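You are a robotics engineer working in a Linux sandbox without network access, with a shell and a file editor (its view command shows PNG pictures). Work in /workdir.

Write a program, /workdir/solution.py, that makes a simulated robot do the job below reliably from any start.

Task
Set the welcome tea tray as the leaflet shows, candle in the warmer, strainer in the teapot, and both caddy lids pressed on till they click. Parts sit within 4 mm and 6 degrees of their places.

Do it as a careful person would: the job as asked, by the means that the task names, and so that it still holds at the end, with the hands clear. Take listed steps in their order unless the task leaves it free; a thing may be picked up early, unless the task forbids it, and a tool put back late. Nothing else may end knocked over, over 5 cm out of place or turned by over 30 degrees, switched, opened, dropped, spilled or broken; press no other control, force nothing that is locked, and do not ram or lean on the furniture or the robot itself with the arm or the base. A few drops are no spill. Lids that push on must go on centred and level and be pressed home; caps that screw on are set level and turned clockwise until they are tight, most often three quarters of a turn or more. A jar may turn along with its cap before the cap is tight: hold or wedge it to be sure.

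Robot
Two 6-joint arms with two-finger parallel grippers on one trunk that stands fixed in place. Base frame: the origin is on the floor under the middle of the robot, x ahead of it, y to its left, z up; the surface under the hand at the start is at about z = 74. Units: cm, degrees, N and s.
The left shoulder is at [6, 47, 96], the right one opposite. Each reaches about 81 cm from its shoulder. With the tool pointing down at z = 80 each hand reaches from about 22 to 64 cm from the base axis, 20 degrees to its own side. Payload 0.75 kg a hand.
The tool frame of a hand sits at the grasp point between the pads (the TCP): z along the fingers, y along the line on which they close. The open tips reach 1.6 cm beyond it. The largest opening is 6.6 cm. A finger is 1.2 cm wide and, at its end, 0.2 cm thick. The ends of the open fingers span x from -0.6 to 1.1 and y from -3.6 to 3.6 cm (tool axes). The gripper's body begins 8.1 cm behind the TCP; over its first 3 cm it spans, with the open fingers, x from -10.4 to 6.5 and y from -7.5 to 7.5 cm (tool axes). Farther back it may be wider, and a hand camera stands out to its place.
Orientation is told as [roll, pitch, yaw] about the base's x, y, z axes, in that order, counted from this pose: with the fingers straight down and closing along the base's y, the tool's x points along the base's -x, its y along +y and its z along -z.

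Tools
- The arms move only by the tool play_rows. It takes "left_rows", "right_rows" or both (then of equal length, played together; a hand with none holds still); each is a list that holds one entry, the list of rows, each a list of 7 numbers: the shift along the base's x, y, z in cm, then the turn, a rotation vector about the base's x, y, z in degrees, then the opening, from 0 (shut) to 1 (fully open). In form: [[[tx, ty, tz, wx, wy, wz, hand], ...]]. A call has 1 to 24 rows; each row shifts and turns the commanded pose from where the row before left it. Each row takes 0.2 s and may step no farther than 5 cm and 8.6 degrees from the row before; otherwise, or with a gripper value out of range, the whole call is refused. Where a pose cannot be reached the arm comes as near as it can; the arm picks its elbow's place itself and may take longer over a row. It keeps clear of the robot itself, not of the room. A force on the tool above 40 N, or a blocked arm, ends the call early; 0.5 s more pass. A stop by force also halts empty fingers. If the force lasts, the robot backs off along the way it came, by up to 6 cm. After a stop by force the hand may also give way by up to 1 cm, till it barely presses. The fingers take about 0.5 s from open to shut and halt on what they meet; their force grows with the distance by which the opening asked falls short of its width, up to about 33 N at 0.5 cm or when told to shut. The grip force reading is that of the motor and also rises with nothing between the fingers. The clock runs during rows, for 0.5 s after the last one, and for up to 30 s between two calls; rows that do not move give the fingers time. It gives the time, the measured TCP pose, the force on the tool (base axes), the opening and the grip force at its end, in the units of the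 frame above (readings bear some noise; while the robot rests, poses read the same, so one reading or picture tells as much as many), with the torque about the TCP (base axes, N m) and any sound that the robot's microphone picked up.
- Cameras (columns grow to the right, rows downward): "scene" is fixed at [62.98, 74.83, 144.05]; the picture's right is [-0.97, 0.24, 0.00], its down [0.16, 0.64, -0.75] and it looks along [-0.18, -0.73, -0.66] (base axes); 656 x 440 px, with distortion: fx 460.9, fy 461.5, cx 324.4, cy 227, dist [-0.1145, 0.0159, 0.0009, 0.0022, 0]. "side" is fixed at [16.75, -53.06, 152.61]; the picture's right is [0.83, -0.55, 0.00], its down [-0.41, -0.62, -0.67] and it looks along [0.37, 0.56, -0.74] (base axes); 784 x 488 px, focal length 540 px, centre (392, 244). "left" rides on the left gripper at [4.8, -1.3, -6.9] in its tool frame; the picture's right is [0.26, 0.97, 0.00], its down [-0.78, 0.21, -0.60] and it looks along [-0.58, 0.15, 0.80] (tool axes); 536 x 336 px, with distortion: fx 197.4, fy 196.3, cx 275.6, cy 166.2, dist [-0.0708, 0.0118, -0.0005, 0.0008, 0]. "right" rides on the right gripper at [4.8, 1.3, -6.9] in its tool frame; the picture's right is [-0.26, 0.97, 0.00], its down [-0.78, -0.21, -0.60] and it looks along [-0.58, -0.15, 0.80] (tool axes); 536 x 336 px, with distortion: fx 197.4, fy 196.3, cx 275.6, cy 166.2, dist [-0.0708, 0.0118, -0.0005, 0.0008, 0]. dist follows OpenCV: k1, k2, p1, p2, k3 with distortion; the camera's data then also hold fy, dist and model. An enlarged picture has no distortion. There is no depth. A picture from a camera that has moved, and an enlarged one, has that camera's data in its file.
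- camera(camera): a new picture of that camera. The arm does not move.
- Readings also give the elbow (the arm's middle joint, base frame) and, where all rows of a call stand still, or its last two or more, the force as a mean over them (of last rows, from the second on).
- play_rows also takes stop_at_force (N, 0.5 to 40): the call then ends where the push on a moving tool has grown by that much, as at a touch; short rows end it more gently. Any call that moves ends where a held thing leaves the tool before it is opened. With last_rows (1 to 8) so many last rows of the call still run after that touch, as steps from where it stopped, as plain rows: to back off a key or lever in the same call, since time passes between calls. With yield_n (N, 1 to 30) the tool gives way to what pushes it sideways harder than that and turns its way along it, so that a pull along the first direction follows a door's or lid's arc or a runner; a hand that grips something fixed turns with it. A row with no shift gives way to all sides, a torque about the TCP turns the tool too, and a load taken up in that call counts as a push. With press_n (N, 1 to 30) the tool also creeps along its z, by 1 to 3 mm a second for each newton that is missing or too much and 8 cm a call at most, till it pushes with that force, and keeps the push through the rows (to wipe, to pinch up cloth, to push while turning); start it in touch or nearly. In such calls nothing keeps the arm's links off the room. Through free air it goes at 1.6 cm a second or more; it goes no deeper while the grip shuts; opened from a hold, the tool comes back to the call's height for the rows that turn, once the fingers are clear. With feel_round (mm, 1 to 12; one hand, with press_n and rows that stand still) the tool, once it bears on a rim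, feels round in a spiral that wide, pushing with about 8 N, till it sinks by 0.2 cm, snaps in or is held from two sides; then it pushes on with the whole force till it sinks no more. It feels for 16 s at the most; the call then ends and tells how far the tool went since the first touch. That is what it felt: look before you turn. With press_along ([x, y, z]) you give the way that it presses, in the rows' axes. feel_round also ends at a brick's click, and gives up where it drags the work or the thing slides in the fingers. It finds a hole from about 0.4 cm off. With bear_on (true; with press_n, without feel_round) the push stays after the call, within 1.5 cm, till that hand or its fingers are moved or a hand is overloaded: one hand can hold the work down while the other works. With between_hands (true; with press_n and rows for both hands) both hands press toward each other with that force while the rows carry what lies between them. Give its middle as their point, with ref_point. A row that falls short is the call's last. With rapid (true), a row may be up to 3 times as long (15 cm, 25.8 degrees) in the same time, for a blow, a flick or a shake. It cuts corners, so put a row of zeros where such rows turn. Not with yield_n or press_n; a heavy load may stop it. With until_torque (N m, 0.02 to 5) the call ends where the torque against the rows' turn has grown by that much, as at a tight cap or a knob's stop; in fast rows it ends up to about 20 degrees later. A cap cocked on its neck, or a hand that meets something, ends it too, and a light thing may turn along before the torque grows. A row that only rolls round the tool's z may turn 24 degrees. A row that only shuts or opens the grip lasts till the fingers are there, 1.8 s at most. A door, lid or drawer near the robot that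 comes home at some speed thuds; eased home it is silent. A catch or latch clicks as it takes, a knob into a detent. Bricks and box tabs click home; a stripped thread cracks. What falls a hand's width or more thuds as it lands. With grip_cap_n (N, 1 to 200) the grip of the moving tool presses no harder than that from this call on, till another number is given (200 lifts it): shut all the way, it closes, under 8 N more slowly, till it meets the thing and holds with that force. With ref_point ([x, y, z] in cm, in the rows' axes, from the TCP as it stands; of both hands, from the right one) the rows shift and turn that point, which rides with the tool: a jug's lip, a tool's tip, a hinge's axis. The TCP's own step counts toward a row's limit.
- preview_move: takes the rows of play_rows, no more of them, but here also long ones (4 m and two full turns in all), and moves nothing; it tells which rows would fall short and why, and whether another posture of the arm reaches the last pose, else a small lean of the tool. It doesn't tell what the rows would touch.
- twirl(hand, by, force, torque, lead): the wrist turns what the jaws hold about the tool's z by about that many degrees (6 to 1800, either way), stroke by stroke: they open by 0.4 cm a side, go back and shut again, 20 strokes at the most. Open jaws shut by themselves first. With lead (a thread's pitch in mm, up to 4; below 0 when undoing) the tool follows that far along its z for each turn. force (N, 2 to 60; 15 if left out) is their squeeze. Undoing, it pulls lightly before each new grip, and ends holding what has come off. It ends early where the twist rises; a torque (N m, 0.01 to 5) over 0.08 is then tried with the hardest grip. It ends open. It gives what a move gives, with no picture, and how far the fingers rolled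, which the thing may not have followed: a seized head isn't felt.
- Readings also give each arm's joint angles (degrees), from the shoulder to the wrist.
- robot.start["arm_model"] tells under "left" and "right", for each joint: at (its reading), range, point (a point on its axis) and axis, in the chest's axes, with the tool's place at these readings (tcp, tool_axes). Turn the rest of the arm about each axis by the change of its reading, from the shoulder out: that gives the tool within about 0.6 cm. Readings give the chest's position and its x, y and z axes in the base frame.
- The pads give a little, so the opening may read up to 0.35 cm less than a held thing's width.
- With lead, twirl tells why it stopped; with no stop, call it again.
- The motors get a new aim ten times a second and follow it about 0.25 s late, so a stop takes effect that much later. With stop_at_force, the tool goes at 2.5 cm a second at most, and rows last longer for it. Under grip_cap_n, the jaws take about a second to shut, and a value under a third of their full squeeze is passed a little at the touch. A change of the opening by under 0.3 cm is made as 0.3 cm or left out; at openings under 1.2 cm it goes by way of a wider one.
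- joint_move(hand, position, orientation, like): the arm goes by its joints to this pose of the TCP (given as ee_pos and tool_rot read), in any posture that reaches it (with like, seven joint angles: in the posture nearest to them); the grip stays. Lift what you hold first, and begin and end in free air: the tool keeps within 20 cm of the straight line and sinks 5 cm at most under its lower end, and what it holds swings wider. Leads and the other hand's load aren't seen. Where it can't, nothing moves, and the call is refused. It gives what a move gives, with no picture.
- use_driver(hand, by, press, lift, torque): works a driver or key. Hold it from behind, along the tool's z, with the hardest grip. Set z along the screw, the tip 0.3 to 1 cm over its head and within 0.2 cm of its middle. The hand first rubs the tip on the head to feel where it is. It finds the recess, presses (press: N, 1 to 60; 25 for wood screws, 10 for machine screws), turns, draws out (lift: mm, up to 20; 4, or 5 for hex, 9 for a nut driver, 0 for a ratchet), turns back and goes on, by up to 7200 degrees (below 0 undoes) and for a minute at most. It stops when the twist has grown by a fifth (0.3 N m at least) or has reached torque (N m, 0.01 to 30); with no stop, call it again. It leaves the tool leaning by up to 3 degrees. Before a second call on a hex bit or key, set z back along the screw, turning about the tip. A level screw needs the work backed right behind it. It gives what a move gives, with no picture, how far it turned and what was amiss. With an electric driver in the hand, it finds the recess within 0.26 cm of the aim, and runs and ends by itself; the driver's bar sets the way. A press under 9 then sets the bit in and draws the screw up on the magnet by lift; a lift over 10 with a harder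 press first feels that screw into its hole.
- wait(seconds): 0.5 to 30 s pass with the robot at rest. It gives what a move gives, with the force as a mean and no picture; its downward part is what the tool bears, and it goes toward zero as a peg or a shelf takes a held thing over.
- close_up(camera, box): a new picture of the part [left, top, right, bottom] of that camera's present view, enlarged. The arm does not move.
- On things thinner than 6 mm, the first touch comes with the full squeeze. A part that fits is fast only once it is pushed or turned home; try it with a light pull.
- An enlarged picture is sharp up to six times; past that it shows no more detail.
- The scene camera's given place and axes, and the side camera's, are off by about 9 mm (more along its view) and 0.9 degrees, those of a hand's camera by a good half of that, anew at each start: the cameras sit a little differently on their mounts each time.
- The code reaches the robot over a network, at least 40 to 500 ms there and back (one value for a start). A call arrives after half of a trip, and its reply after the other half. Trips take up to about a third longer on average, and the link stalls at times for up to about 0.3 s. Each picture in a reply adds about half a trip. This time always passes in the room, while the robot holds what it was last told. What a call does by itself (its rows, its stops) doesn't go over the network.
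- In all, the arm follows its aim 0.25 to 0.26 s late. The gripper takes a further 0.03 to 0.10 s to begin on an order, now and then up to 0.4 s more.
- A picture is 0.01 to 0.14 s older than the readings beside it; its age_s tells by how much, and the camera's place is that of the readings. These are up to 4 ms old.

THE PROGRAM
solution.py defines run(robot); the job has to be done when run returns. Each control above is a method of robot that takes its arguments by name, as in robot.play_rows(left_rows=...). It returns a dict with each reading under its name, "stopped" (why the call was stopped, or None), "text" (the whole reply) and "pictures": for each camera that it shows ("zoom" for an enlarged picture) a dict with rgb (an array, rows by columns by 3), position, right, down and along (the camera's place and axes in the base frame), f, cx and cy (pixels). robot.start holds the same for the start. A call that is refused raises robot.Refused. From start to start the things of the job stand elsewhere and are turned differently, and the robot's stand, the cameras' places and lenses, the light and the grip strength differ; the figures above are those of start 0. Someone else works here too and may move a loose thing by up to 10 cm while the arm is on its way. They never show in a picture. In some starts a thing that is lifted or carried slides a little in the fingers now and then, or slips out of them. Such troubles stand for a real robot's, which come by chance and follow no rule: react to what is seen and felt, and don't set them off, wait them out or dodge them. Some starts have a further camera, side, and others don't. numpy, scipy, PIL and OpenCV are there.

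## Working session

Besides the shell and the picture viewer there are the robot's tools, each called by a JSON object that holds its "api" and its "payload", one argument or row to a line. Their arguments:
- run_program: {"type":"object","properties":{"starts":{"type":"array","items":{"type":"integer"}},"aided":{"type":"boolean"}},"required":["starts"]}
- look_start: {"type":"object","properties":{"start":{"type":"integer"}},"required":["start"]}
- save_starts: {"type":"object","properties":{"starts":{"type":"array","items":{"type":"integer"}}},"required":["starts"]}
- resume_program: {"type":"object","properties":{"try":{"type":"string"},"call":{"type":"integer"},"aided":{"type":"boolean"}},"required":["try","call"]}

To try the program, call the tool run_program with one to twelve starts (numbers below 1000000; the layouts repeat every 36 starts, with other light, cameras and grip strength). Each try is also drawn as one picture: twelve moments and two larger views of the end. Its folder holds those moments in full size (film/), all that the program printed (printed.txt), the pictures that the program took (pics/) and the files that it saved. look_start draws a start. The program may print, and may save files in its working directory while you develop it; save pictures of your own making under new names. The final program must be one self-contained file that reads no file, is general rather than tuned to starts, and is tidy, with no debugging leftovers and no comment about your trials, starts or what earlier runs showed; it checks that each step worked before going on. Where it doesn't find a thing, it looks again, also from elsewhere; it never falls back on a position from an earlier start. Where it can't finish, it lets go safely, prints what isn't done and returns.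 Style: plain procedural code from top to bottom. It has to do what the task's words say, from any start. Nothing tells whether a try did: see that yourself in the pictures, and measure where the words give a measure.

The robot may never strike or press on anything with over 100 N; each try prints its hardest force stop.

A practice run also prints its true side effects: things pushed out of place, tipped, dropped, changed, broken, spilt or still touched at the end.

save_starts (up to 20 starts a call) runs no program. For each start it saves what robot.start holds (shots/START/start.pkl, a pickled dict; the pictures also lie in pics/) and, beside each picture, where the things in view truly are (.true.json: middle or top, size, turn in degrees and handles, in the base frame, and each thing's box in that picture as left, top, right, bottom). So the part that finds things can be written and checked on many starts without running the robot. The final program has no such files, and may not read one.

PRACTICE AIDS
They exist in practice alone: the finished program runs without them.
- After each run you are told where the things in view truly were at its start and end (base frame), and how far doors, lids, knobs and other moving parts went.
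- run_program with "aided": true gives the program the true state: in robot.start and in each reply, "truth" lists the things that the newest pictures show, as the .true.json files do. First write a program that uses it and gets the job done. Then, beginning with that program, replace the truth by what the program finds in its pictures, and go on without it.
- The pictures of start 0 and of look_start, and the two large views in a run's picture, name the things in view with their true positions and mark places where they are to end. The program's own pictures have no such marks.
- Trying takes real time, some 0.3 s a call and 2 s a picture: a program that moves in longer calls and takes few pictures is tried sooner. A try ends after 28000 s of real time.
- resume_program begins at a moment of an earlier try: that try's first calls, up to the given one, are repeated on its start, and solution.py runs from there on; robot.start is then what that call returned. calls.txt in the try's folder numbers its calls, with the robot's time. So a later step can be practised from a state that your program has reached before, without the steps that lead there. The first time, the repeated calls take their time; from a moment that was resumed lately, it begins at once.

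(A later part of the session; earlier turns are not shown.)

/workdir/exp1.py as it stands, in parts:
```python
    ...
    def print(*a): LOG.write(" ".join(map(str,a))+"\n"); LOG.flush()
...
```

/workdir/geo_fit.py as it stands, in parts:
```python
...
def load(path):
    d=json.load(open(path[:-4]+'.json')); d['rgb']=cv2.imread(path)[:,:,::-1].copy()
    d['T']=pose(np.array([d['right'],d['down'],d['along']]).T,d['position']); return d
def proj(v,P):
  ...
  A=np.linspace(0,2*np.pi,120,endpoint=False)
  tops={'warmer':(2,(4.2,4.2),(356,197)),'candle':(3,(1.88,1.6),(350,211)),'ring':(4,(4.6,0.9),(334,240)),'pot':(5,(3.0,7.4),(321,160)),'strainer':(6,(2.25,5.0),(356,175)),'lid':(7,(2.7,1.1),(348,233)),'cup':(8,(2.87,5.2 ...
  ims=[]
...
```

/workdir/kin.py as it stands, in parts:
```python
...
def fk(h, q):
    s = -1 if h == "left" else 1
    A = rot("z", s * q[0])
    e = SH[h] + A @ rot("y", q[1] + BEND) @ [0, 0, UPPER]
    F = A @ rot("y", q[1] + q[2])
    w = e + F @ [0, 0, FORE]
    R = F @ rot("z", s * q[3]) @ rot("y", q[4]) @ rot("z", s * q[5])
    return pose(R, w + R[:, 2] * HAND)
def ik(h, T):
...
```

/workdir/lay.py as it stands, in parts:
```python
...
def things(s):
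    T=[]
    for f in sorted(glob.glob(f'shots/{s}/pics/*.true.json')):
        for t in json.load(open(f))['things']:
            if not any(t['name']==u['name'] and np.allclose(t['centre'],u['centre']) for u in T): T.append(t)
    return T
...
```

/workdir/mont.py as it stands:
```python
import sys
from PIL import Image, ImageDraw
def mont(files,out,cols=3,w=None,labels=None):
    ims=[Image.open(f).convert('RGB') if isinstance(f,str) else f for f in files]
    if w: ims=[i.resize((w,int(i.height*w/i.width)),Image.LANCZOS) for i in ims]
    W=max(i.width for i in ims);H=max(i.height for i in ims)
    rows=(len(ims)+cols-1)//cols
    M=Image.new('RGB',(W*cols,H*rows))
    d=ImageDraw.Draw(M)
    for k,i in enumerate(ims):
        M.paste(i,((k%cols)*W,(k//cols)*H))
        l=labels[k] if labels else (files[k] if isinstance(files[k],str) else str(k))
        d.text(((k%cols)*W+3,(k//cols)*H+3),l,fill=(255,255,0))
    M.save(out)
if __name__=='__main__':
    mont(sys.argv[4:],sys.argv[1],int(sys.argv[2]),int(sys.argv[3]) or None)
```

View /tmp/a.png

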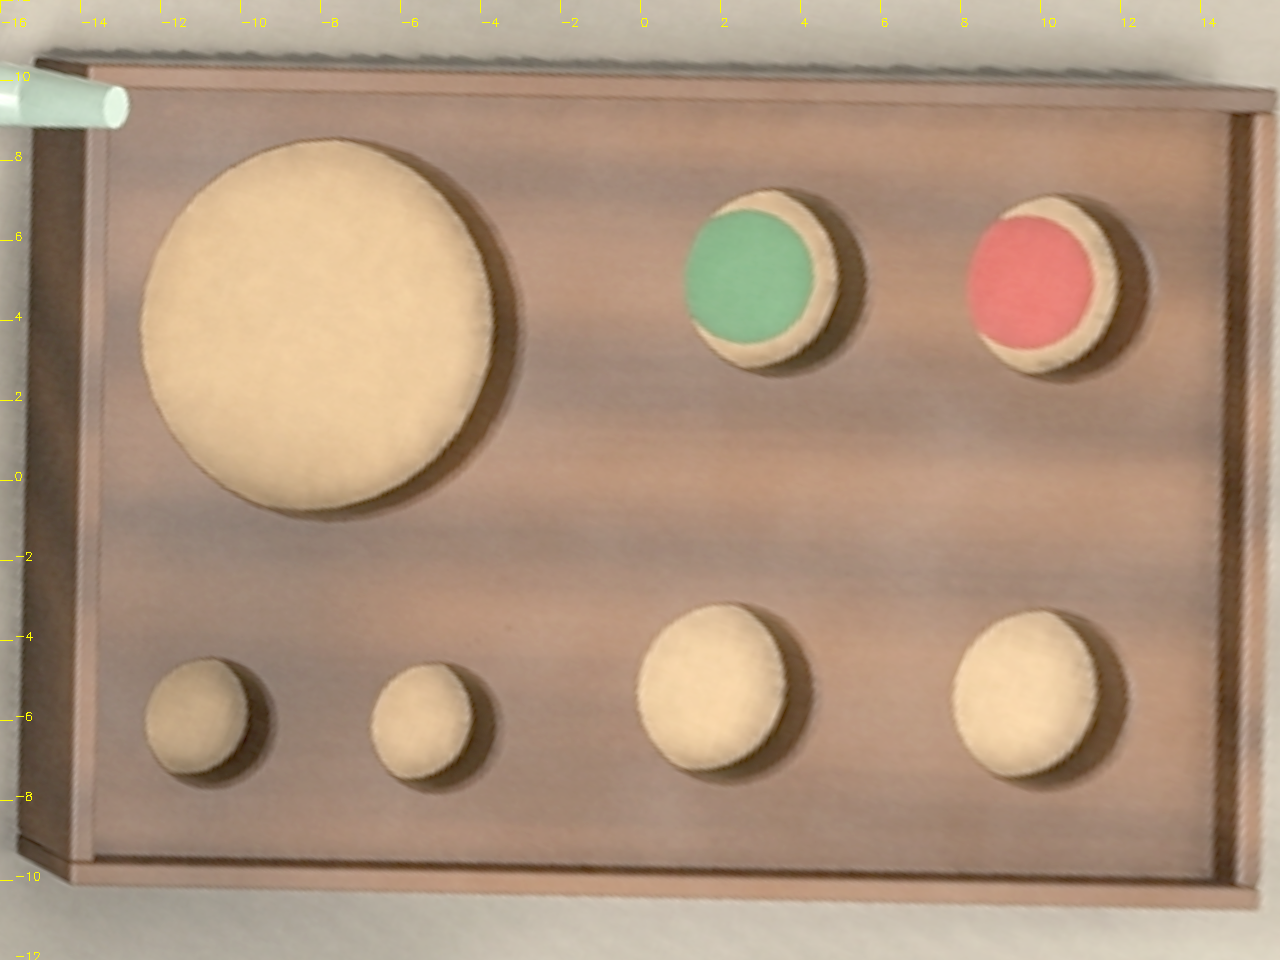

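```bash
mkdir -p /workdir/src; cd /workdir/src; cat > a_base.py <<'EOF'
import functools

import cv2
import numpy as np
from scipy.spatial.transform import Rotation

# Units: cm, degrees, N. Poses are 4 x 4 matrices in the base frame.

TABLE = 74.0
UP = np.array([0.0, 0.0, 1.0])


# ------------------------------------------------------------------ poses

def pose(R=np.eye(3), p=(0, 0, 0)):
    T = np.eye(4)
    T[:3, :3], T[:3, 3] = R, p
    return T


def rot(axis, degrees):
    c, s = np.cos(np.radians(degrees)), np.sin(np.radians(degrees))
    if axis == "z":
        return np.array([[c, -s, 0], [s, c, 0], [0, 0, 1]])
    return np.array([[c, 0, s], [0, 1, 0], [-s, 0, c]])


def inverse(T):
    return pose(T[:3, :3].T, -T[:3, :3].T @ T[:3, 3])


def apply(T, points):
    return points @ T[:3, :3].T + T[:3, 3]


def nudged(T, step):
    """T shifted by step[:3] and turned about its own origin by the rotation vector step[3:]."""
    return pose(Rotation.from_rotvec(step[3:], degrees=True).as_matrix() @ T[:3, :3], T[:3, 3] + step[:3])


def difference(A, B):
    """The step that takes B to A."""
    return np.r_[A[:3, 3] - B[:3, 3], Rotation.from_matrix(A[:3, :3] @ B[:3, :3].T).as_rotvec(degrees=True)]


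def unit(v):
    return v / (np.linalg.norm(v, axis=-1, keepdims=True) + 1e-12)


def heading(v):
    return np.degrees(np.arctan2(v[1], v[0]))


def wrap(degrees):
    return (degrees + 180) % 360 - 180


def lean(T):
    return np.degrees(np.arccos(np.clip(T[2, 2], -1, 1)))


def upright(x, y, z=TABLE, yaw=0.0):
    return pose(rot("z", yaw), (x, y, z))

EOF
cat > b_shapes.py <<'EOF'

# ------------------------------------------------------------------ the parts
# Cross sections as (radius, height over the foot), from the foot's middle outward and up.
# A third number marks a corner that shows as a circle in pictures.

PROFILES = {
    "warmer": [(0, 0), (4.5, 0), (4.6, 0.1, 1), (4.6, 4.1, 1), (4.5, 4.2), (4.24, 4.2, 1), (4.2, 4.1),
               (4.2, 0.8, 1), (2.0, 0.8, 1), (2.0, 0.4, 1), (0, 0.4)],
    "candle": [(0, 0), (1.9, 0, 1), (1.9, 1.6, 1), (0, 1.6)],
    "ring": [(3.9, 0), (4.1, 0), (4.1, 0.7), (4.6, 0.7), (4.6, 0.9, 1), (3.35, 0.9, 1), (3.35, 1.7, 1),
             (3.15, 1.7, 1), (3.15, 0.9, 1), (2.0, 0.9, 1), (2.0, 0.7), (3.9, 0.7)],
    "teapot": [(0, 0), (3.0, 0), (3.0, 0.8), (3.9, 1.5), (4.55, 2.5), (4.8, 3.6), (4.65, 4.7), (4.1, 5.8),
               (3.4, 6.5), (3.0, 6.75), (3.0, 7.4, 1), (2.58, 7.4, 1), (2.58, 6.5), (4.2, 3.6), (2.6, 1.0), (0, 1.0)],
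    "strainer": [(0, 0), (2.45, 0, 1), (2.45, 4.0), (3.0, 4.0), (3.0, 4.2, 1), (2.45, 4.2), (2.45, 5.0, 1),
                 (2.2, 5.0, 1), (2.2, 0.2), (0, 0.2)],
    "lid": [(0, 0), (2.1, 0), (2.1, 0.7), (2.7, 0.7, 1), (2.7, 1.0, 1), (0.6, 1.6), (0.8, 2.8, 1), (0.5, 3.1, 1),
            (0, 3.1)],
    "caddy": [(0, 0), (2.2, 0, 1), (2.2, 4.7, 1), (2.1, 4.75), (2.1, 5.9), (2.02, 6.0, 1), (0, 6.0)],
    "cap": [(2.15, 0), (2.36, 0, 1), (2.36, 1.45), (2.25, 1.6, 1), (0, 1.6), (0, 1.4), (2.15, 1.4)],
    "cup": [(0, 0), (2.1, 0, 1), (2.1, 1.1), (2.65, 1.9), (2.8, 2.7), (2.91, 5.2, 1), (2.59, 5.2, 1), (2.4, 2.2),
            (1.8, 1.3), (0, 1.3)],
    "milk": [(0, 0), (1.35, 0, 1), (1.65, 2.45), (1.84, 2.45), (1.84, 2.5, 1), (0, 2.5)],
}
# The teapot's handle and spout as tubes in its x-z plane: (x, z, radius). The handle points along x.
TUBES = [[(4.3, 5.6, 0.5), (6.3, 5.9, 0.5), (7.4, 5.3, 0.5), (7.8, 4.2, 0.5), (7.3, 3.0, 0.5), (6.0, 2.4, 0.5),
          (4.4, 2.2, 0.5)],
         [(-4.4, 3.4, 0.9), (-6.0, 4.8, 0.68), (-6.7, 7.0, 0.45)]]

# The tray: x along its length, from the warmer's end to the caddies' end.
TRAY_HALF, TRAY_RIM, TRAY_TOP, TRAY_DECK, TRAY_FLOOR = (14.6, 10.1), 0.6, 2.1, 1.4, 0.6
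RECESSES = {"warmer": (-7.8, 3.7, 4.7), "green": (3.2, 5.1, 2.3), "red": (10.2, 5.1, 2.3),
            "cup 1": (2.2, -5.2, 2.2), "cup 2": (10.0, -5.2, 2.2),
            "milk 1": (-10.7, -6.2, 1.57), "milk 2": (-5.1, -6.2, 1.57)}
DOT = 1.65
GRAIN = 0.04


def section(kind):
    return np.array([corner[:2] for corner in PROFILES[kind]], float)


@functools.cache
def extent(kind):
    """Radius and height of the upright cylinder that holds the thing."""
    if kind == "tray":
        return float(np.hypot(*TRAY_HALF)), TRAY_TOP
    radius, height = section(kind).max(0)
    return (8.4 if kind == "teapot" else radius), height


@functools.cache
def depth_table(kind):
    """Signed distance to the surface, by height and radius, with a border of 1 cm."""
    size = np.ceil((section(kind).max(0) + 2) / GRAIN).astype(int)
    full = np.zeros(size[::-1], np.uint8)
    cv2.fillPoly(full, [np.round((section(kind) + (0, 1)) / GRAIN).astype(np.int32)], 1)
    return (cv2.distanceTransform(1 - full, cv2.DIST_L2, 5) - cv2.distanceTransform(full, cv2.DIST_L2, 5)) * GRAIN


def tube_distance(tube, P):
    best = np.full(P.shape[:-1], np.inf)
    for (x0, z0, r0), (x1, z1, r1) in zip(tube, tube[1:]):
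        dx, dz = P[..., 0] - x0, P[..., 2] - z0
        t = np.clip((dx * (x1 - x0) + dz * (z1 - z0)) / ((x1 - x0) ** 2 + (z1 - z0) ** 2), 0, 1)
        gap = np.sqrt((dx - t * (x1 - x0)) ** 2 + P[..., 1] ** 2 + (dz - t * (z1 - z0)) ** 2)
        best = np.minimum(best, gap - r0 - t * (r1 - r0))
    return best


def distance(kind, P):
    """Signed distance from points, given in the thing's own frame, to its surface."""
    if kind == "tray":
        x, y, z = P[..., 0], P[..., 1], P[..., 2]
        out = np.maximum(abs(x) - TRAY_HALF[0], abs(y) - TRAY_HALF[1])
        hole = functools.reduce(np.maximum, [r - np.hypot(x - u, y - v) for u, v, r in RECESSES.values()])
        hollow = np.minimum(np.maximum(z - TRAY_DECK, np.minimum(hole, z - TRAY_FLOOR)), -out - TRAY_RIM)
        return np.maximum(np.maximum(out, z - TRAY_TOP), hollow)
    table = depth_table(kind)
    r, z = np.hypot(P[..., 0], P[..., 1]) / GRAIN, (P[..., 2] + 1) / GRAIN
    i, j = np.clip(z, 0, table.shape[0] - 1), np.minimum(r, table.shape[1] - 1)
    gap = table[np.rint(i).astype(int), np.rint(j).astype(int)] + np.hypot(z - i, r - j) * GRAIN * 0.8
    if kind == "teapot":
        for tube in TUBES:
            gap = np.minimum(gap, tube_distance(tube, P))
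    return gap


def circle(x, y, z, radius, step):
    a = np.linspace(0, 2 * np.pi, int(np.clip(2 * np.pi * radius / step, 10, 110)), endpoint=False)
    return (np.c_[x + radius * np.cos(a), y + radius * np.sin(a), np.full(len(a), z)],
            np.c_[-np.sin(a), np.cos(a), np.zeros(len(a))])


def along(a, b, step):
    count = int(np.clip(np.linalg.norm(np.subtract(b, a)) / step, 1, 60))
    return a + np.outer((np.arange(count) + 0.5) / count, np.subtract(b, a))


def tray_edges(eye, step):
    parts = []
    for name, (u, v, r) in RECESSES.items():
        parts += [circle(u, v, TRAY_DECK, r, step), circle(u, v, TRAY_FLOOR, r, step)]
        if name in ("green", "red"):
            parts.append(circle(u, v, TRAY_FLOOR + 0.02, DOT, step))
    corners = np.array([(1, 1), (-1, 1), (-1, -1), (1, -1), (1, 1)]) * TRAY_HALF
    for a, b in zip(corners, corners[1:]):
        facing = unit(a + b) @ (eye[:2] - a) > 0
        line = along(np.r_[a, 0 if facing else TRAY_TOP], np.r_[b, 0 if facing else TRAY_TOP], 1.5 * step)
        parts.append((line, np.tile(unit(np.r_[b - a, 0]), (len(line), 1))))
    return parts


def round_edges(kind, eye, step):
    parts = [circle(0, 0, corner[1], corner[0], step) for corner in PROFILES[kind] if len(corner) == 3]
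    points, reach, bearing = section(kind), np.hypot(eye[0], eye[1]), np.arctan2(eye[1], eye[0])
    top = points[:, 1].argmax()
    for k in range(1, top):
        a, b = points[k], points[k + 1]
        if b[1] - a[1] < 0.3:
            continue
        rz = along(a, b, step)
        slope = np.tile(unit(b - a), (len(rz), 1))
        if kind == "teapot" and 2 <= k <= top - 3:
            t = np.linalg.norm(rz - a, axis=1, keepdims=True) / np.linalg.norm(b - a)
            slope = unit((1 - t) * unit(b - points[k - 1]) + t * unit(points[k + 2] - a))
        cosine = (slope[:, 1] * rz[:, 0] - slope[:, 0] * (rz[:, 1] - eye[2])) / (slope[:, 1] * reach + 1e-9)
        rz, slope, cosine = (w[abs(cosine) < 0.98] for w in (rz, slope, cosine))
        for side in (-1, 1):
            c, s = np.cos(bearing + side * np.arccos(cosine)), np.sin(bearing + side * np.arccos(cosine))
            parts.append((np.c_[rz[:, 0] * c, rz[:, 0] * s, rz[:, 1]],
                          np.c_[slope[:, 0] * c, slope[:, 0] * s, slope[:, 1]]))
    for tube in TUBES if kind == "teapot" else []:
        for a, b in zip(tube, tube[1:]):
            xzr = along(a, b, step)
            middle = np.c_[xzr[:, 0], np.zeros(len(xzr)), xzr[:, 1]]
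            way = np.tile(unit(np.array([b[0] - a[0], 0, b[1] - a[1]])), (len(xzr), 1))
            across = unit(np.cross(way, middle - eye)) * xzr[:, 2:]
            parts += [(middle + across, way), (middle - across, way)]
    return parts

EOF
cat > c_edges.py <<'EOF'

# ------------------------------------------------------------------ pictures and edges
# A thing is a dict with "kind" and "pose". A view is a picture with the pose of its camera.

def make_view(picture):
    axes = np.array([picture["right"], picture["down"], picture["along"]], float).T
    rgb = np.ascontiguousarray(picture["rgb"], np.uint8)
    read = pose(Rotation.from_matrix(axes).as_matrix(), picture["position"])
    return {"rgb": rgb, "read": read, "pose": read.copy(), "f": picture["f"],
            "scale": np.array([picture["f"], picture.get("fy") or picture["f"]]),
            "centre": np.array([picture["cx"], picture["cy"]]),
            "dist": np.zeros(5) if picture.get("dist") is None else np.array(picture["dist"], float),
            "log": cv2.GaussianBlur(np.log(rgb.astype(np.float32) + 25), (0, 0), 0.7)}


def to_pixels(view, local):
    """Pixels of points given in the camera's frame; far outside the picture where they are not in front."""
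    depth = np.maximum(local[..., 2], 0.1)
    x, y = local[..., 0] / depth, local[..., 1] / depth
    k1, k2, p1, p2, k3 = view["dist"]
    r2 = np.minimum(x * x + y * y, 4.0)
    k = np.maximum(1 + r2 * (k1 + r2 * (k2 + r2 * k3)), 0.7)
    bent = np.stack([x * k + 2 * p1 * x * y + p2 * (r2 + 2 * x * x), y * k + p1 * (r2 + 2 * y * y) + 2 * p2 * x * y], -1)
    return bent * view["scale"] + view["centre"] - 0.5


def project(view, points):
    return to_pixels(view, apply(inverse(view["pose"]), points))


def in_picture(view, pixels, border=0):
    height, width = view["rgb"].shape[:2]
    return ((pixels[..., 0] >= border) & (pixels[..., 0] <= width - 1 - border)
            & (pixels[..., 1] >= border) & (pixels[..., 1] <= height - 1 - border))


def lookup(image, pixels):
    """Image values at an array of pixels."""
    flat = pixels.reshape(-1, 2).astype(np.float32)
    padded = np.zeros((len(flat) // 1024 + 1, 1024, 2), np.float32)
    padded.reshape(-1, 2)[:len(flat)] = flat
    values = cv2.remap(image, padded, None, cv2.INTER_LINEAR, borderMode=cv2.BORDER_REPLICATE)
    return values.reshape(padded.size // 2, -1)[:len(flat)].reshape(pixels.shape[:-1] + image.shape[2:])


def robot_mask(view):
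    """1 where the picture shows the black arms, or lies right beside them."""
    if "robot" not in view:
        rgb = cv2.GaussianBlur(view["rgb"].astype(np.float32), (0, 0), 1.2)
        high, low = rgb.max(2), rgb.min(2)
        level = np.percentile(high, 75)
        dark = ((high < 0.42 * level) & (high - low < 7 + 0.17 * high)).astype(np.uint8)
        dark = cv2.morphologyEx(dark, cv2.MORPH_OPEN, np.ones((5, 5), np.uint8))
        count, labels, stats, _ = cv2.connectedComponentsWithStats(dark)
        large = np.r_[False, stats[1:, cv2.CC_STAT_AREA] > 2500]
        view["robot"] = cv2.dilate(large[labels].astype(np.float32), np.ones((7, 7), np.uint8))
    return view["robot"]


def hidden(points, eye, things):
    """Which of the points lie behind one of the things, seen from the eye."""
    ways, lengths = unit(eye - points), np.linalg.norm(eye - points, axis=1)
    blocked = np.zeros(len(points), bool)
    for thing in things:
        radius, height = extent(thing["kind"])
        back = inverse(thing["pose"])
        P, W = apply(back, points), ways @ back[:3, :3].T
        middle = np.array([0, 0, height / 2])
        nearest = np.einsum("ij,ij->i", middle - P, W)
        half = radius ** 2 + height ** 2 / 4 - ((P + nearest[:, None] * W - middle) ** 2).sum(1)
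        half = np.sqrt(np.maximum(half, 0))
        t, end = np.maximum(nearest - half, 0.12), np.minimum(nearest + half, lengths)
        live = np.flatnonzero((t < end) & ~blocked)
        for _ in range(40):
            if not len(live):
                break
            gap = distance(thing["kind"], P[live] + t[live, None] * W[live])
            blocked[live[gap < -0.06]] = True
            t[live] += np.maximum(gap, 0.12)
            live = live[(gap >= -0.06) & (t[live] < end[live])]
    return blocked


def outline(view, thing, things, spacing=4.0):
    """The thing's edges that this view can see: points, and normals square to edge and line of sight."""
    eye = view["pose"][:3, 3]
    local_eye = apply(inverse(thing["pose"]), eye)
    step = spacing * max(np.linalg.norm(local_eye - UP * extent(thing["kind"])[1] / 2), 6) / view["f"]
    parts = tray_edges(local_eye, step) if thing["kind"] == "tray" else round_edges(thing["kind"], local_eye, step)
    points = apply(thing["pose"], np.vstack([p for p, _ in parts]))
    normals = np.cross(np.vstack([t for _, t in parts]) @ thing["pose"][:3, :3].T, unit(points - eye))
    keep = in_picture(view, project(view, points), 3) & (np.linalg.norm(normals, axis=1) > 0.25)
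    points, normals = points[keep], unit(normals[keep])
    keep = ~hidden(points, eye, [thing] + [other for other in things if other is not thing])
    return points[keep], normals[keep]


def find_edges(view, points, normals, reach):
    """Searches across each edge point. Gives the best few offsets in pixels and their weights."""
    depth = np.linalg.norm(points - view["pose"][:3, 3], axis=1, keepdims=True)
    pixels = project(view, points)
    across = project(view, points + normals * depth / view["f"]) - pixels
    pixel_angle = 1 / np.linalg.norm(across, axis=1) / view["f"]
    across = unit(across)
    offsets = np.arange(-reach - 1.5, reach + 1.6, 0.5)
    line = pixels[:, None] + offsets[None, :, None] * across[:, None]
    side = across[:, None, ::-1] * (-1, 1)
    values = lookup(view["log"], line) + lookup(view["log"], line + side) + lookup(view["log"], line - side)
    slope = np.linalg.norm(values[:, 2:] - values[:, :-2], axis=2) / 3
    usable = ((lookup(robot_mask(view), line) < 0.5) & in_picture(view, line, 1))[:, 2:-2]
    before, here, after = slope[:, :-2], slope[:, 1:-1], slope[:, 2:]
    strength = np.where((here > before) & (here >= after) & usable, here, 0)
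    where = offsets[2:-2] + 0.25 * (before - after) / np.minimum(before - 2 * here + after, -1e-9)
    best = np.argsort(-strength, axis=1)[:, :4]
    strength, where = np.take_along_axis(strength, best, 1), np.take_along_axis(where, best, 1)
    weight = strength ** 2 / (strength ** 2 + 0.045 ** 2)
    return where * (weight > 0), weight, pixel_angle * depth[:, 0], usable[:, usable.shape[1] // 2]


def adjust(views, things, loose, reaches=(5, 2.5)):
    """Moves views and things till their edges fit the pictures.

    loose lists (view or thing, spread, expected pose): what may move and how far, as six standard deviations
    or a covariance. Each listed item gets "doubt", its covariance. Gives the share of each thing's edges that
    were found and their number, by view.
    """
    slots = {id(item): slice(6 * k, 6 * k + 6) for k, (item, _, _) in enumerate(loose)}
    prior = np.zeros((6 * len(loose), 6 * len(loose)))
    for item, spread, _ in loose:
        spread = np.asarray(spread, float)
        prior[slots[id(item)], slots[id(item)]] = np.linalg.inv(spread) if spread.ndim == 2 else np.diag(spread ** -2)
    found = {}
    for reach in reaches:
        blocks = []
        for number, view in enumerate(views):
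            for thing in things:
                if id(view) not in slots and id(thing) not in slots or thing.get("unsure"):
                    continue
                points, normals = outline(view, thing, things)
                if len(points) < 6:
                    continue
                where, weight, size, clear = find_edges(view, points, normals, reach)
                J = np.zeros((len(points), len(prior)))
                for item, sign in ((view, -1), (thing, 1)):
                    if id(item) in slots:
                        lever = np.radians(np.cross(points - item["pose"][:3, 3], normals))
                        J[:, slots[id(item)]] = sign * np.c_[normals, lever] / size[:, None]
                blocks.append((J, where, weight, clear, (number, thing["name"])))
        if not blocks:
            break
        J, where, weight = (np.vstack([block[k] for block in blocks]) for k in range(3))
        trust = np.concatenate([np.full(len(block[0]), min(1, 60 / len(block[0])) ** 0.5 / 4) for block in blocks])
        start = np.concatenate([difference(item["pose"], expected) for item, _, expected in loose])
        step = np.zeros(len(prior))
        for sigma in np.r_[np.geomspace(reach / 2, max(reach / 6, 0.45), 9), [max(reach / 6, 0.45)] * 3]:
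            miss = where - (J @ step)[:, None]
            share = weight ** 2 * np.exp(-0.5 * (miss / sigma) ** 2)
            share /= share.sum(1, keepdims=True) + 0.12
            A = (J * (share.sum(1) * trust)[:, None]).T @ J / sigma ** 2 + prior
            step += np.linalg.solve(A, J.T @ ((share * miss).sum(1) * trust) / sigma ** 2 - prior @ (start + step))
        doubt = np.linalg.inv(A)
        for item, _, _ in loose:
            item["pose"] = nudged(item["pose"], step[slots[id(item)]])
            item["doubt"] = doubt[slots[id(item)], slots[id(item)]]
        for J, where, weight, clear, key in blocks:
            hit = ((abs(where - (J @ step)[:, None]) < 0.9) * weight).max(1)
            found[key] = (float(hit[clear].sum() / max(clear.sum(), 1)), int(clear.sum()))
    return found


def edge_distances(view):
    """For eight edge directions, how far each pixel is from an edge that runs that way."""
    if "edges" not in view:
        smooth = cv2.GaussianBlur(view["log"], (0, 0), 0.6)
        gx, gy = cv2.Sobel(smooth, -1, 1, 0) / 8, cv2.Sobel(smooth, -1, 0, 1) / 8
        xx, yy, xy = (gx * gx).sum(2), (gy * gy).sum(2), (gx * gy).sum(2)
        angle, size = 0.5 * np.arctan2(2 * xy, xx - yy), np.sqrt(xx + yy)
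        gx, gy = (np.clip(size * w * 20000, -32000, 32000).astype(np.int16) for w in (np.cos(angle), np.sin(angle)))
        edge = (cv2.Canny(gx, gy, 400, 900, L2gradient=True) > 0) & (robot_mask(view) < 0.5)
        maps = [cv2.distanceTransform((~(edge & (abs(np.sin(angle - k * np.pi / 8)) < 0.36))).astype(np.uint8),
                                      cv2.DIST_L2, 3) for k in range(8)]
        view["edges"] = np.where(robot_mask(view) > 0.5, -1, np.minimum(np.array(maps), 60)).astype(np.float32)
    return view["edges"]


def match_scores(view, local, directions, sigma):
    """How well sets of edge points (set, point, xyz in the camera's frame) lie on edges of the picture."""
    pixels = to_pixels(view, local)
    inside = in_picture(view, pixels)
    index = np.where(inside[..., None], pixels + 0.5, 0).astype(int)
    gap = edge_distances(view)[directions, index[..., 1], index[..., 0]]
    return np.where(inside & (gap >= 0), 1 / (1 + (gap / sigma) ** 2), 0.3)


def edge_directions(view, points, normals):
    eye = view["pose"][:3, 3]
    way = project(view, points + 0.01 * np.cross(normals, unit(points - eye))) - project(view, points)
    return np.rint(np.arctan2(way[:, 0], -way[:, 1]) * 8 / np.pi).astype(int) % 8


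def search(view, item, shown, things, spread, tries=1500):
    """Coarse search for the pose of a camera or of one thing, within the given spread."""
    edges = [outline(view, thing, things, 7.0) for thing in shown]
    points, normals = np.vstack([p for p, _ in edges]), np.vstack([n for _, n in edges])
    if len(points) < 12:
        return 0.0
    random = np.random.default_rng(0)
    pick = random.permutation(len(points))[:220]
    points, directions = points[pick], edge_directions(view, points[pick], normals[pick])
    spread = np.asarray(spread, float)
    root = np.linalg.cholesky(spread) if spread.ndim == 2 else np.diag(spread)
    origin, back = item["pose"][:3, 3], inverse(view["pose"])
    draws = random.standard_normal((2 * tries, 6)) * 1.2
    draws[0] = 0
    for sigma, width in ((4.0, 0.45), (3.0, 0.25), (2.2, 0.14), (1.6, 0.08), (1.3, 0.04), (1.2, 0)):
        steps = draws @ root.T
        turns = Rotation.from_rotvec(steps[:, 3:], degrees=True).as_matrix()
        if item is view:
            moved = (points - origin - steps[:, None, :3]) @ turns + origin
        else:
            moved = (points - origin) @ turns.transpose(0, 2, 1) + origin + steps[:, None, :3]
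        scores = match_scores(view, apply(back, moved), directions, sigma).mean(1)
        order = np.argsort(0.003 * (draws ** 2).sum(1) - scores)
        best = draws[order[:30]]
        draws = np.vstack([best, best[random.integers(30, size=tries) * random.integers(31, size=tries) // 30]
                           + random.standard_normal((tries, 6)) * width * random.uniform(0.3, 1.5, (tries, 1))])
    item["pose"] = nudged(item["pose"], steps[order[0]])
    return float(scores[order[0]])

EOF
cd ..; cat > dev.py <<'EOF'
import glob,json,pickle,time,os,sys
for _f in sorted(glob.glob('/workdir/src/[a-y]_*.py')): exec(compile(open(_f).read(),_f,'exec'))
from mont import mont
from PIL import Image
np.set_printoptions(precision=2,suppress=True,linewidth=220)
KIND={'welcome tea tray':'tray','teapot warmer':'warmer','warmer candle':'candle','steel warmer ring':'ring','green teapot':'teapot','tea strainer':'strainer','teapot lid':'lid','white tea cup':'cup','milk portion':'milk','green tea caddy':'caddy','red tea caddy':'caddy','caddy lid':'cap'}
def load_pic(path):
    d=json.load(open(path[:-4]+'.json')); d['rgb']=cv2.imread(path)[:,:,::-1].copy(); return d
def load(path): return make_view(load_pic(path))
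def from_truth(L):
    out=[]
    for t in L:
        if t['name'] not in KIND: continue
        k=KIND[t['name']]; x,y,z=t['centre']; T=upright(x,y,t['foot_top_z'][0],t['yaw'])
        if k=='teapot': T[:3,3]-=T[:3,0]*0.5
        nm=t['name'].split()[0] if k=='caddy' else k
        if k in('cup','milk','cap'): nm+=' %d'%(1+sum(o['kind']==k for o in out))
        out.append(dict(kind=k,name=nm,pose=T))
    return out
def truth(s):
    from lay import things
    return from_truth(things(s%36))
def draw(view,things,zoom=2,crop=None,dots=True):
    im=cv2.resize(view['rgb'],None,fx=zoom,fy=zoom,interpolation=cv2.INTER_CUBIC)
    for t in things:
        P,N=outline(view,t,things,5 if dots else 4)
        if not len(P): continue
        for u in (project(view,P)+.5)*zoom-.5: cv2.circle(im,(int(u[0]*16),int(u[1]*16)),12,(255,0,255),-1,cv2.LINE_AA,4)
    if crop is not None: im=im[int(crop[1]*zoom):int(crop[3]*zoom),int(crop[0]*zoom):int(crop[2]*zoom)]
    return Image.fromarray(im)
ON=[.1,.1,.02,.05,.05,.01]
EOF
cat > /tmp/a.py <<'EOF'
exec(open('/workdir/dev.py').read())
T=truth(0); ims=[]
for f in sorted(glob.glob('runs/007_start0/pics/*_left.png'))[1:10]:
    v=load(f); t0=time.time()
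    s=search(v,v,T,T,[.6,.6,.6,3,3,3]); t1=time.time()
    r=adjust([v],T,[(v,[1,1,1,5,5,5],v['read'])],(6,4,2.5))
    print(f[-12:],round(s,2),difference(v['pose'],v['read']),round(t1-t0,2),round(time.time()-t1,2),{k[1]:round(x[0],2) for k,x in r.items() if x[1]>10})
    ims.append(draw(v,T,1.25))
mont(ims,'/tmp/m.png',3)
EOF
python3 /tmp/a.py
```

```text
004_left.png 0.59 [ 0.23  0.4   1.02  2.94  2.05 -3.56] 0.28 0.1 {'tray': 0.87, 'warmer': 0.64, 'candle': 0.99, 'ring': 0.79, 'strainer': 0.59, 'cup 1': 0.57, 'cup 2': 0.59, 'cap 2': 0.65}
008_left.png 0.5 [ 0.53  0.66  1.05  2.56  3.39 -3.76] 0.21 0.09 {'tray': 0.77, 'ring': 0.77, 'teapot': 0.56, 'strainer': 0.38}
013_left.png 0.52 [ 0.56  0.59  1.04  2.56  3.44 -3.74] 0.22 0.09 {'tray': 0.73, 'ring': 0.76, 'teapot': 0.57, 'strainer': 0.5}
019_left.png 0.54 [ 0.55  0.64  1.02  2.56  3.38 -3.76] 0.23 0.09 {'tray': 0.78, 'ring': 0.77, 'teapot': 0.58, 'strainer': 0.45}
023_left.png 0.62 [ 0.16  0.6   0.55  3.51  2.06 -3.16] 0.26 0.09 {'tray': 0.85, 'teapot': 0.83, 'lid': 0.38, 'cup 2': 0.77, 'cap 2': 0.45}
028_left.png 0.63 [ 0.2   0.61  0.59  3.55  2.13 -3.11] 0.25 0.09 {'tray': 0.84, 'teapot': 0.8, 'lid': 0.35, 'cup 2': 0.74}
034_left.png 0.64 [ 0.13  0.61  0.54  3.55  2.   -3.13] 0.24 0.08 {'tray': 0.87, 'teapot': 0.83, 'lid': 0.31, 'cup 2': 0.57, 'cap 2': 0.45}
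038_left.png 0.59 [ 0.58  0.48  0.97  3.47  1.84 -3.71] 0.25 0.12 {'tray': 0.7, 'warmer': 0.73, 'candle': 0.54, 'ring': 0.62, 'strainer': 0.73, 'lid': 0.8, 'cup 1': 0.7, 'milk 1': 0.72, 'milk 2': 0.85, 'cap 2': 0.8}
043_left.png 0.58 [ 0.59  0.51  0.94  3.49  1.84 -3.7 ] 0.25 0.12 {'tray': 0.7, 'warmer': 0.78, 'candle': 0.58, 'ring': 0.61, 'strainer': 0.74, 'lid': 0.78, 'cup 1': 0.68, 'milk 1': 0.79, 'milk 2': 0.85, 'cap 2': 0.76}
```

View /tmp/m.png

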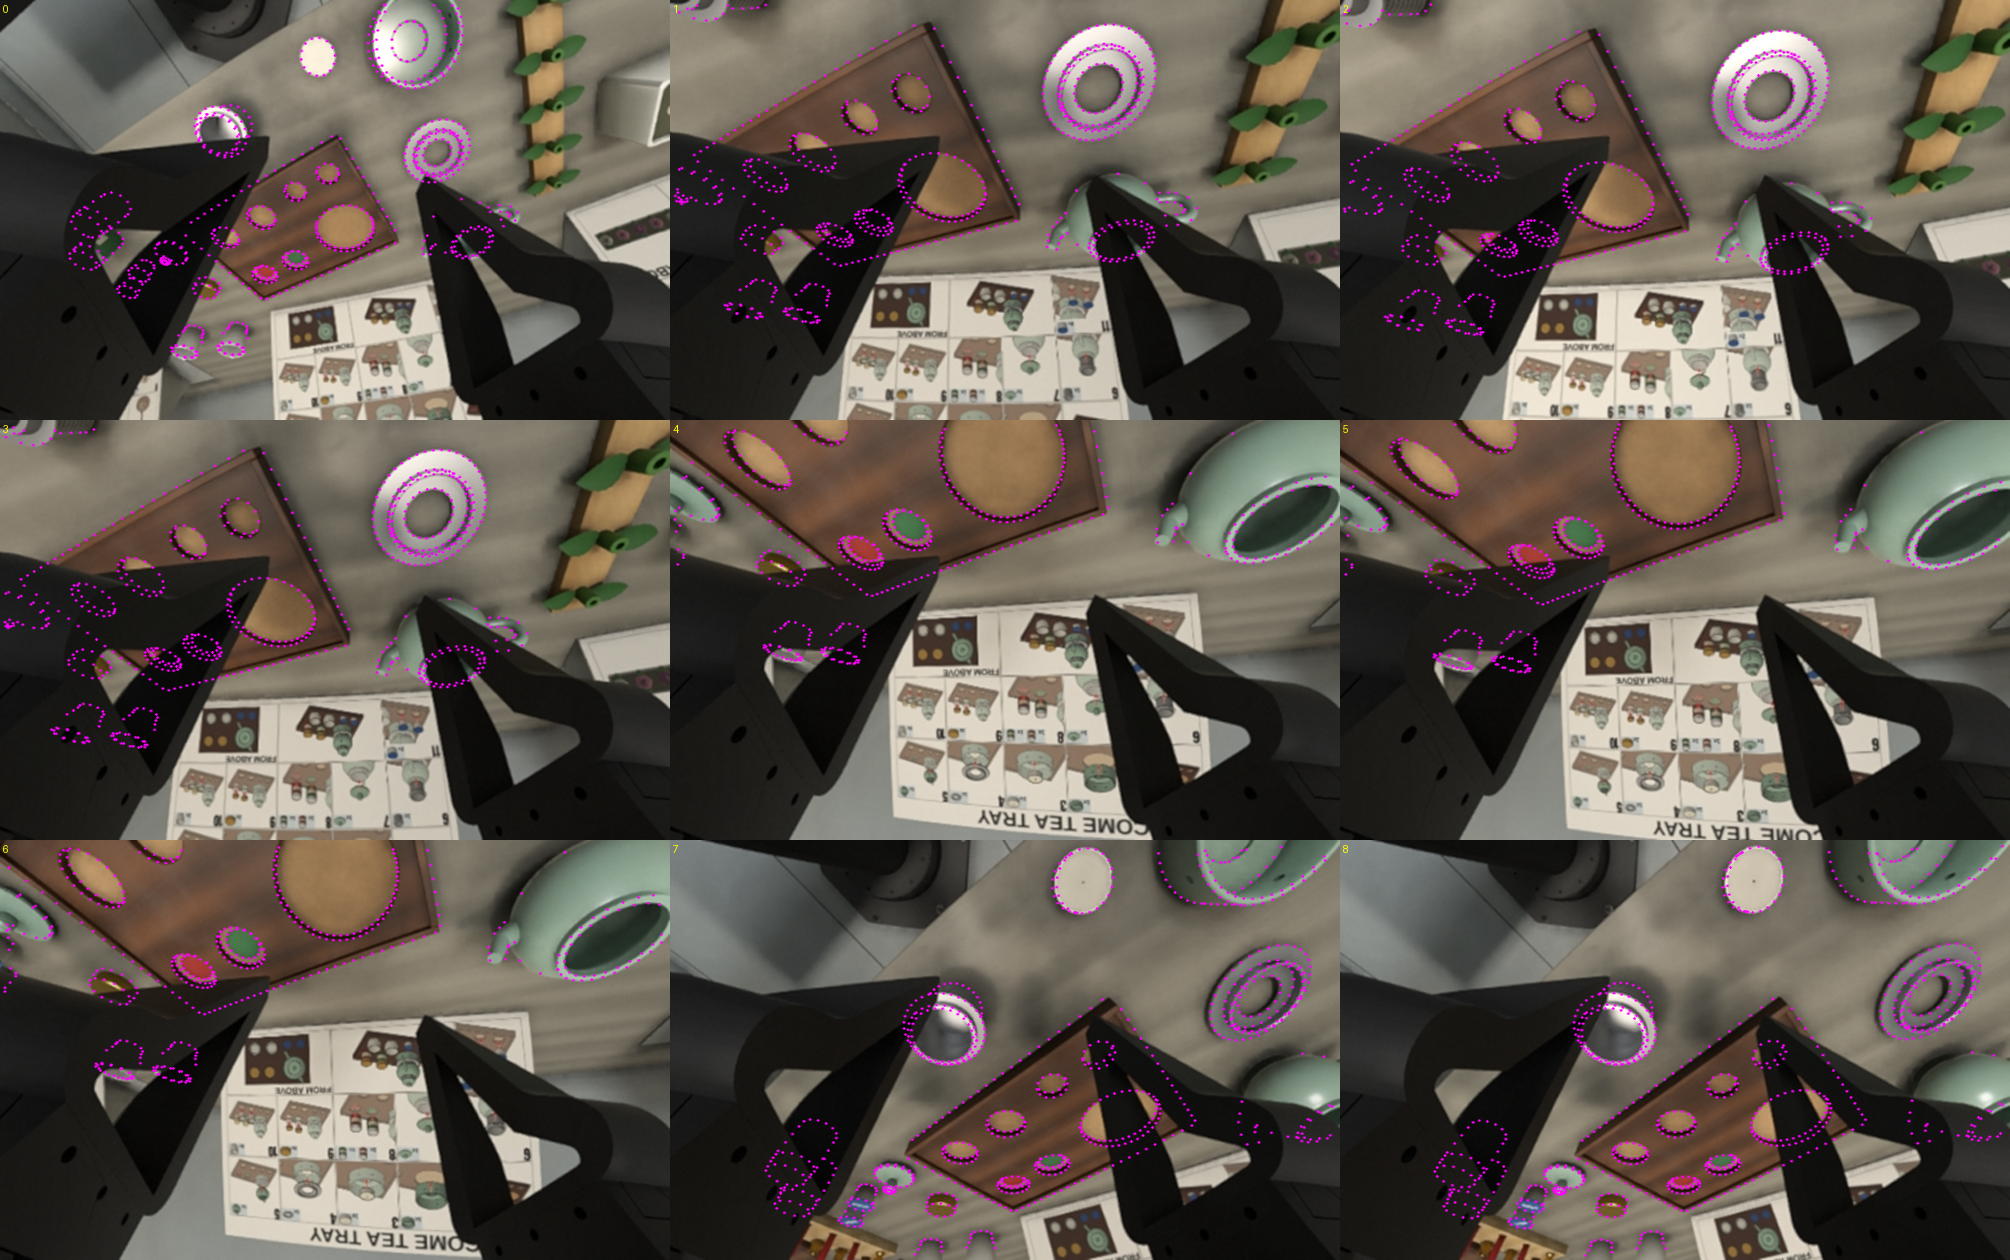

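```bash
cd /workdir; cat > /tmp/a.py <<'EOF'
exec(open('/workdir/dev.py').read())
out={}
for s in map(int,sys.argv[1:]):
    T=truth(s); V=[]
    moves=[json.loads(l[5:]) for l in open(f'runs/007_start{s}/log.txt') if l.startswith('MOVE')]
    moves=[m for m in moves if m['tag'][:2] in('go','re')]
    for h in('left','right'):
        last=None
        for f,m in zip(sorted(glob.glob(f'runs/007_start{s}/pics/*_{h}.png'))[1:],moves):
            v=load(f); v['hand']=h; v['move']=m[h]; v['tag']=m['tag']; v['file']=f
            if last is not None: v['pose']=v['read']@last
            sc=search(v,v,T,T,[.6,.6,.6,3,3,3] if last is None else [.4,.4,.4,1.5,1.5,1.5])
            r=adjust([v],T,[(v,[1,1,1,5,5,5],v['pose'])],(6,4,2.5)); v.pop('edges',None)
            n=sum(x[1] for x in r.values()); q=sum(x[0]*x[1] for x in r.values())/max(n,1)
            if n>80 and q>0.55:
                V.append(v)
                if last is None: last=inverse(v['read'])@v['pose']
    loose=[(v,[1,1,1,5,5,5],v['pose']) for v in V]+[(t,[.04,.04,.01,.02,.02,.4] if t['kind']!='teapot' else [.5,.5,.01,.02,.02,1],t['pose']) for t in T]
    r=adjust(V,T,loose,(3,2.5))
    print(s,len(V),[ (t['name'],difference(t['pose'],l[2])[[0,1,5]]) for t,l in zip(T,loose[len(V):]) if t['kind'] in('tray','teapot')])
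    pickle.dump(([{k:v[k] for k in('hand','move','tag','pose','read','doubt','file')} for v in V],T),open(f'/tmp/cal{s}.pkl','wb'))
EOF
export OMP_NUM_THREADS=1 OPENBLAS_NUM_THREADS=1; python3 /tmp/a.py 0 2 & python3 /tmp/a.py 7 40; wait
cat > /tmp/b.py <<'EOF'
exec(open('/workdir/dev.py').read())
import kin
from scipy.optimize import least_squares
for s in (0,2,7,40):
    V,T=pickle.load(open(f'/tmp/cal{s}.pkl','rb'))
    for h in('left','right'):
        W=[v for v in V if v['hand']==h]
        for v in W:
            v['tool']=kin.read(v['move']['pos'],v['move']['rot']); v['q']=kin.ik(h,v['tool'])
        M=np.mean([inverse(v['tool'])@v['read'] for v in W],0); M=pose(Rotation.from_matrix(M[:3,:3]).as_matrix(),M[:3,3])
        for v in W:
            v['tool']=v['read']@inverse(M); v['q']=kin.ik(h,v['tool'])
        if s==0: print(M)
        def res(x,raw=False):
            o=[]
            for v in W:
                C=kin.fk(h,v['q']+x[:6])@pose(Rotation.from_rotvec(x[9:12],degrees=True).as_matrix(),x[6:9])@M
                d=difference(v['pose'],C)
                o.append(d if raw else np.linalg.solve(np.linalg.cholesky(v['doubt']*4+np.diag([.05,.05,.05,.15,.15,.15])**2),d))
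            return np.array(o) if raw else np.r_[np.ravel(o),x[:6]/2,x[6:9]/.6,x[9:12]/3]
        x=least_squares(res,np.zeros(12),loss='soft_l1').x
        R=res(x,True); print(s,h,len(W),x,'rms',np.sqrt((R**2).mean(0)))
        if s==0:
            for v,r in zip(W,R): print('   ',v['tag'].ljust(6),np.round(v['q']).astype(int),r,np.sqrt(np.diag(v['doubt']))[:3].max().round(2))
EOF
python3 /tmp/b.py
```

```text
7 38 [('tray', array([-0.05,  0.19, -0.43])), ('teapot', array([0.1 , 0.01, 0.65]))]
40 38 [('tray', array([-0.01,  0.15, -0.34])), ('teapot', array([ 0.01,  0.04, -0.02]))]
0 44 [('tray', array([-0.05,  0.15, -0.4 ])), ('teapot', array([0.1 , 0.09, 0.82]))]
2 38 [('tray', array([0.04, 0.18, 0.06])), ('teapot', array([0.03, 0.02, 0.73]))]
[[ 0.26 -0.77 -0.58  4.8 ]
 [ 0.97  0.21  0.15 -1.24]
 [ 0.   -0.6   0.8  -6.98]
 [ 0.    0.    0.    1.  ]]
0 left 22 [-0.07  1.21 -2.54 -1.24  4.29 -0.92  0.12  0.05 -0.41  0.29  0.56  2.4 ] rms [0.12 0.14 0.11 0.2  0.36 0.2 ]
    go0    [37 13 86  0 82  0] [-0.09  0.   -0.19  0.01 -0.26 -0.27] 0.09
    go1    [27 25 88  0 58  0] [ 0.05  0.11 -0.01 -0.32  0.17 -0.1 ] 0.07
    rest1  [27 26 88  0 58  0] [ 0.07  0.09 -0.01 -0.36  0.17 -0.1 ] 0.07
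    rest1  [27 25 88  0 58  0] [ 0.09  0.06 -0.   -0.25  0.22 -0.08] 0.07
    go2    [30 37 67  0 53  0] [ 0.15 -0.06 -0.   -0.09  0.05 -0.12] 0.05
    rest2  [31 39 66  0 53  0] [ 0.14 -0.01  0.01 -0.13 -0.01 -0.17] 0.05
    rest2  [31 37 66  0 53  0] [ 0.19 -0.15  0.04  0.11  0.26 -0.04] 0.05
    go3    [47 25 93  0 64  0] [ 0.04  0.25 -0.01  0.26  0.   -0.06] 0.03
    rest3  [48 26 92  0 64  0] [ 0.05  0.29 -0.04  0.25  0.02 -0.08] 0.03
    rest3  [48 24 93  0 64  0] [ 0.01  0.3  -0.06  0.24 -0.07 -0.1 ] 0.03
    go4    [38 33 77  0 71 49] [ 0.28 -0.04  0.1   0.36  0.38 -0.18] 0.04
    go5    [ 38  34  77   0  71 -60] [ 0.17  0.14  0.15 -0.12  0.38 -0.14] 0.05
    go6    [27 35 81  0 30 -1] [ 0.1  -0.06  0.07  0.03  0.54  0.23] 0.06
    rest6  [26 36 82  0 29  0] [ 0.05 -0.08  0.07  0.1   0.4   0.34] 0.05
    rest6  [27 35 83  0 29  0] [ 0.06 -0.06  0.05  0.04  0.37  0.24] 0.05
    go7    [ 33  34  70   8  61 -25] [-0.04  0.07  0.19  0.15 -0.43 -0.06] 0.08
    go8    [24 39 77  1 15 -2] [-0.05 -0.21  0.23 -0.06  0.71  0.39] 0.13
    rest8  [25 40 77 -2 15  2] [-0.05 -0.12  0.03 -0.1   0.25  0.15] 0.08
    rest8  [24 38 79  0 14  1] [ 0.04 -0.14  0.17 -0.21  0.9   0.27] 0.09
    go9    [ 28  12 113   0  57   0] [-0.16  0.03  0.03  0.11  0.1   0.11] 0.04
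    go10   [ 34  26  74   0  81 150] [-0.07 -0.12  0.24  0.27 -0.31 -0.3 ] 0.07
    go11   [37 33 62  0 95  0] [ 0.24 -0.09  0.04 -0.01  0.01 -0.34] 0.07
[[-0.26 -0.78 -0.58  4.79]
 [ 0.97 -0.2  -0.15  1.31]
 [ 0.   -0.6   0.8  -6.91]
 [ 0.    0.    0.    1.  ]]
0 right 22 [ 1.01  0.12 -0.2  -2.78 -0.05 -0.98  0.22  0.08  0.41 -0.11  0.18 -2.63] rms [0.12 0.1  0.07 0.13 0.26 0.09]
    go0    [36 13 86  0 82  0] [-0.28  0.25 -0.02 -0.28 -0.38 -0.13] 0.07
    go1    [26 25 87  0 59  0] [-0.12  0.05  0.11 -0.23 -0.2  -0.05] 0.05
    rest1  [26 26 88  0 58  0] [-0.11  0.03  0.08 -0.14 -0.18 -0.08] 0.04
    rest1  [26 25 88  0 59  0] [-0.12  0.05  0.09 -0.19 -0.17 -0.06] 0.05
    go2    [31 38 65  0 54  0] [ 0.06 -0.02 -0.01 -0.01  0.04 -0.01] 0.05
    rest2  [31 39 65  0 53  0] [ 0.03 -0.02 -0.04 -0.   -0.03 -0.  ] 0.05
    rest2  [31 37 67  0 53  0] [ 0.02 -0.01 -0.02 -0.01  0.   -0.04] 0.05
    go3    [48 26 92  0 64  0] [-0.05  0.12 -0.07  0.04  0.03 -0.1 ] 0.03
    rest3  [48 25 92  0 64  1] [-0.06  0.13 -0.07  0.05  0.01 -0.09] 0.03
    rest3  [48 24 93  0 64 -1] [-0.06  0.14 -0.05  0.02  0.08 -0.09] 0.03
    go4    [39 34 76  0 71 50] [-0.15  0.03 -0.08 -0.04 -0.35 -0.05] 0.03
    go5    [ 39  34  76   0  71 -59] [ 0.09  0.17  0.05 -0.29  0.33 -0.06] 0.03
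    go6    [27 35 82  0 29 -1] [ 0.12 -0.06  0.05 -0.06  0.23  0.03] 0.05
    rest6  [27 36 82  0 29  0] [-0.02 -0.04 -0.07 -0.03 -0.28 -0.01] 0.04
    rest6  [27 35 83  0 29  0] [ 0.01 -0.06 -0.01 -0.04 -0.04  0.04] 0.05
    go7    [ 33  34  71   8  60 -25] [ 0.17  0.06  0.08 -0.11  0.4   0.02] 0.03
    go8    [24 39 77  0 15  0] [ 0.11 -0.09  0.13 -0.16  0.48  0.15] 0.09
    rest8  [24 41 77  2 15 -1] [ 0.08 -0.08  0.12 -0.13  0.41  0.13] 0.07
    rest8  [25 39 78  0 15  1] [ 0.11 -0.1   0.1  -0.08  0.34  0.16] 0.09
    go9    [ 27  11 113   0  57   0] [-0.16 -0.08  0.01  0.03 -0.16  0.02] 0.05
    go10   [ 34  26  74   0  81 150] [-0.17  0.07  0.09 -0.05 -0.3  -0.09] 0.09
    go11   [37 34 62  0 96  0] [ 0.01  0.07  0.04  0.01  0.15 -0.17] 0.06
2 left 19 [ 0.7   0.81 -1.49 -2.25  2.01 -0.74  0.04 -0.33  0.14  0.16 -0.24  1.83] rms [0.08 0.05 0.05 0.08 0.19 0.1 ]
2 right 19 [ 0.39 -0.99  1.65 -0.66 -2.61  0.59  0.3  -0.62 -0.55 -0.56  0.08  1.39] rms [0.08 0.08 0.06 0.09 0.1  0.06]
7 left 19 [ 1.05  0.25 -0.46 -3.07  0.66  1.02  0.3  -0.09  0.41  0.12 -0.04 -2.81] rms [0.05 0.04 0.04 0.11 0.14 0.05]
7 right 19 [-0.83  0.53 -1.72  1.55  3.12 -0.4   0.12 -0.14  0.33 -0.16  0.04 -0.93] rms [0.14 0.11 0.04 0.14 0.28 0.05]
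40 left 19 [-0.96 -0.12 -0.34  2.14  0.96 -0.87  0.28  0.17  0.1  -0.02  0.03  2.25] rms [0.1  0.06 0.03 0.09 0.17 0.06]
40 right 19 [-1.3   0.97 -2.36  2.66  3.81  1.26  0.46  0.23 -0.09 -0.44 -0.04  3.97] rms [0.16 0.2  0.06 0.23 0.32 0.1 ]
```

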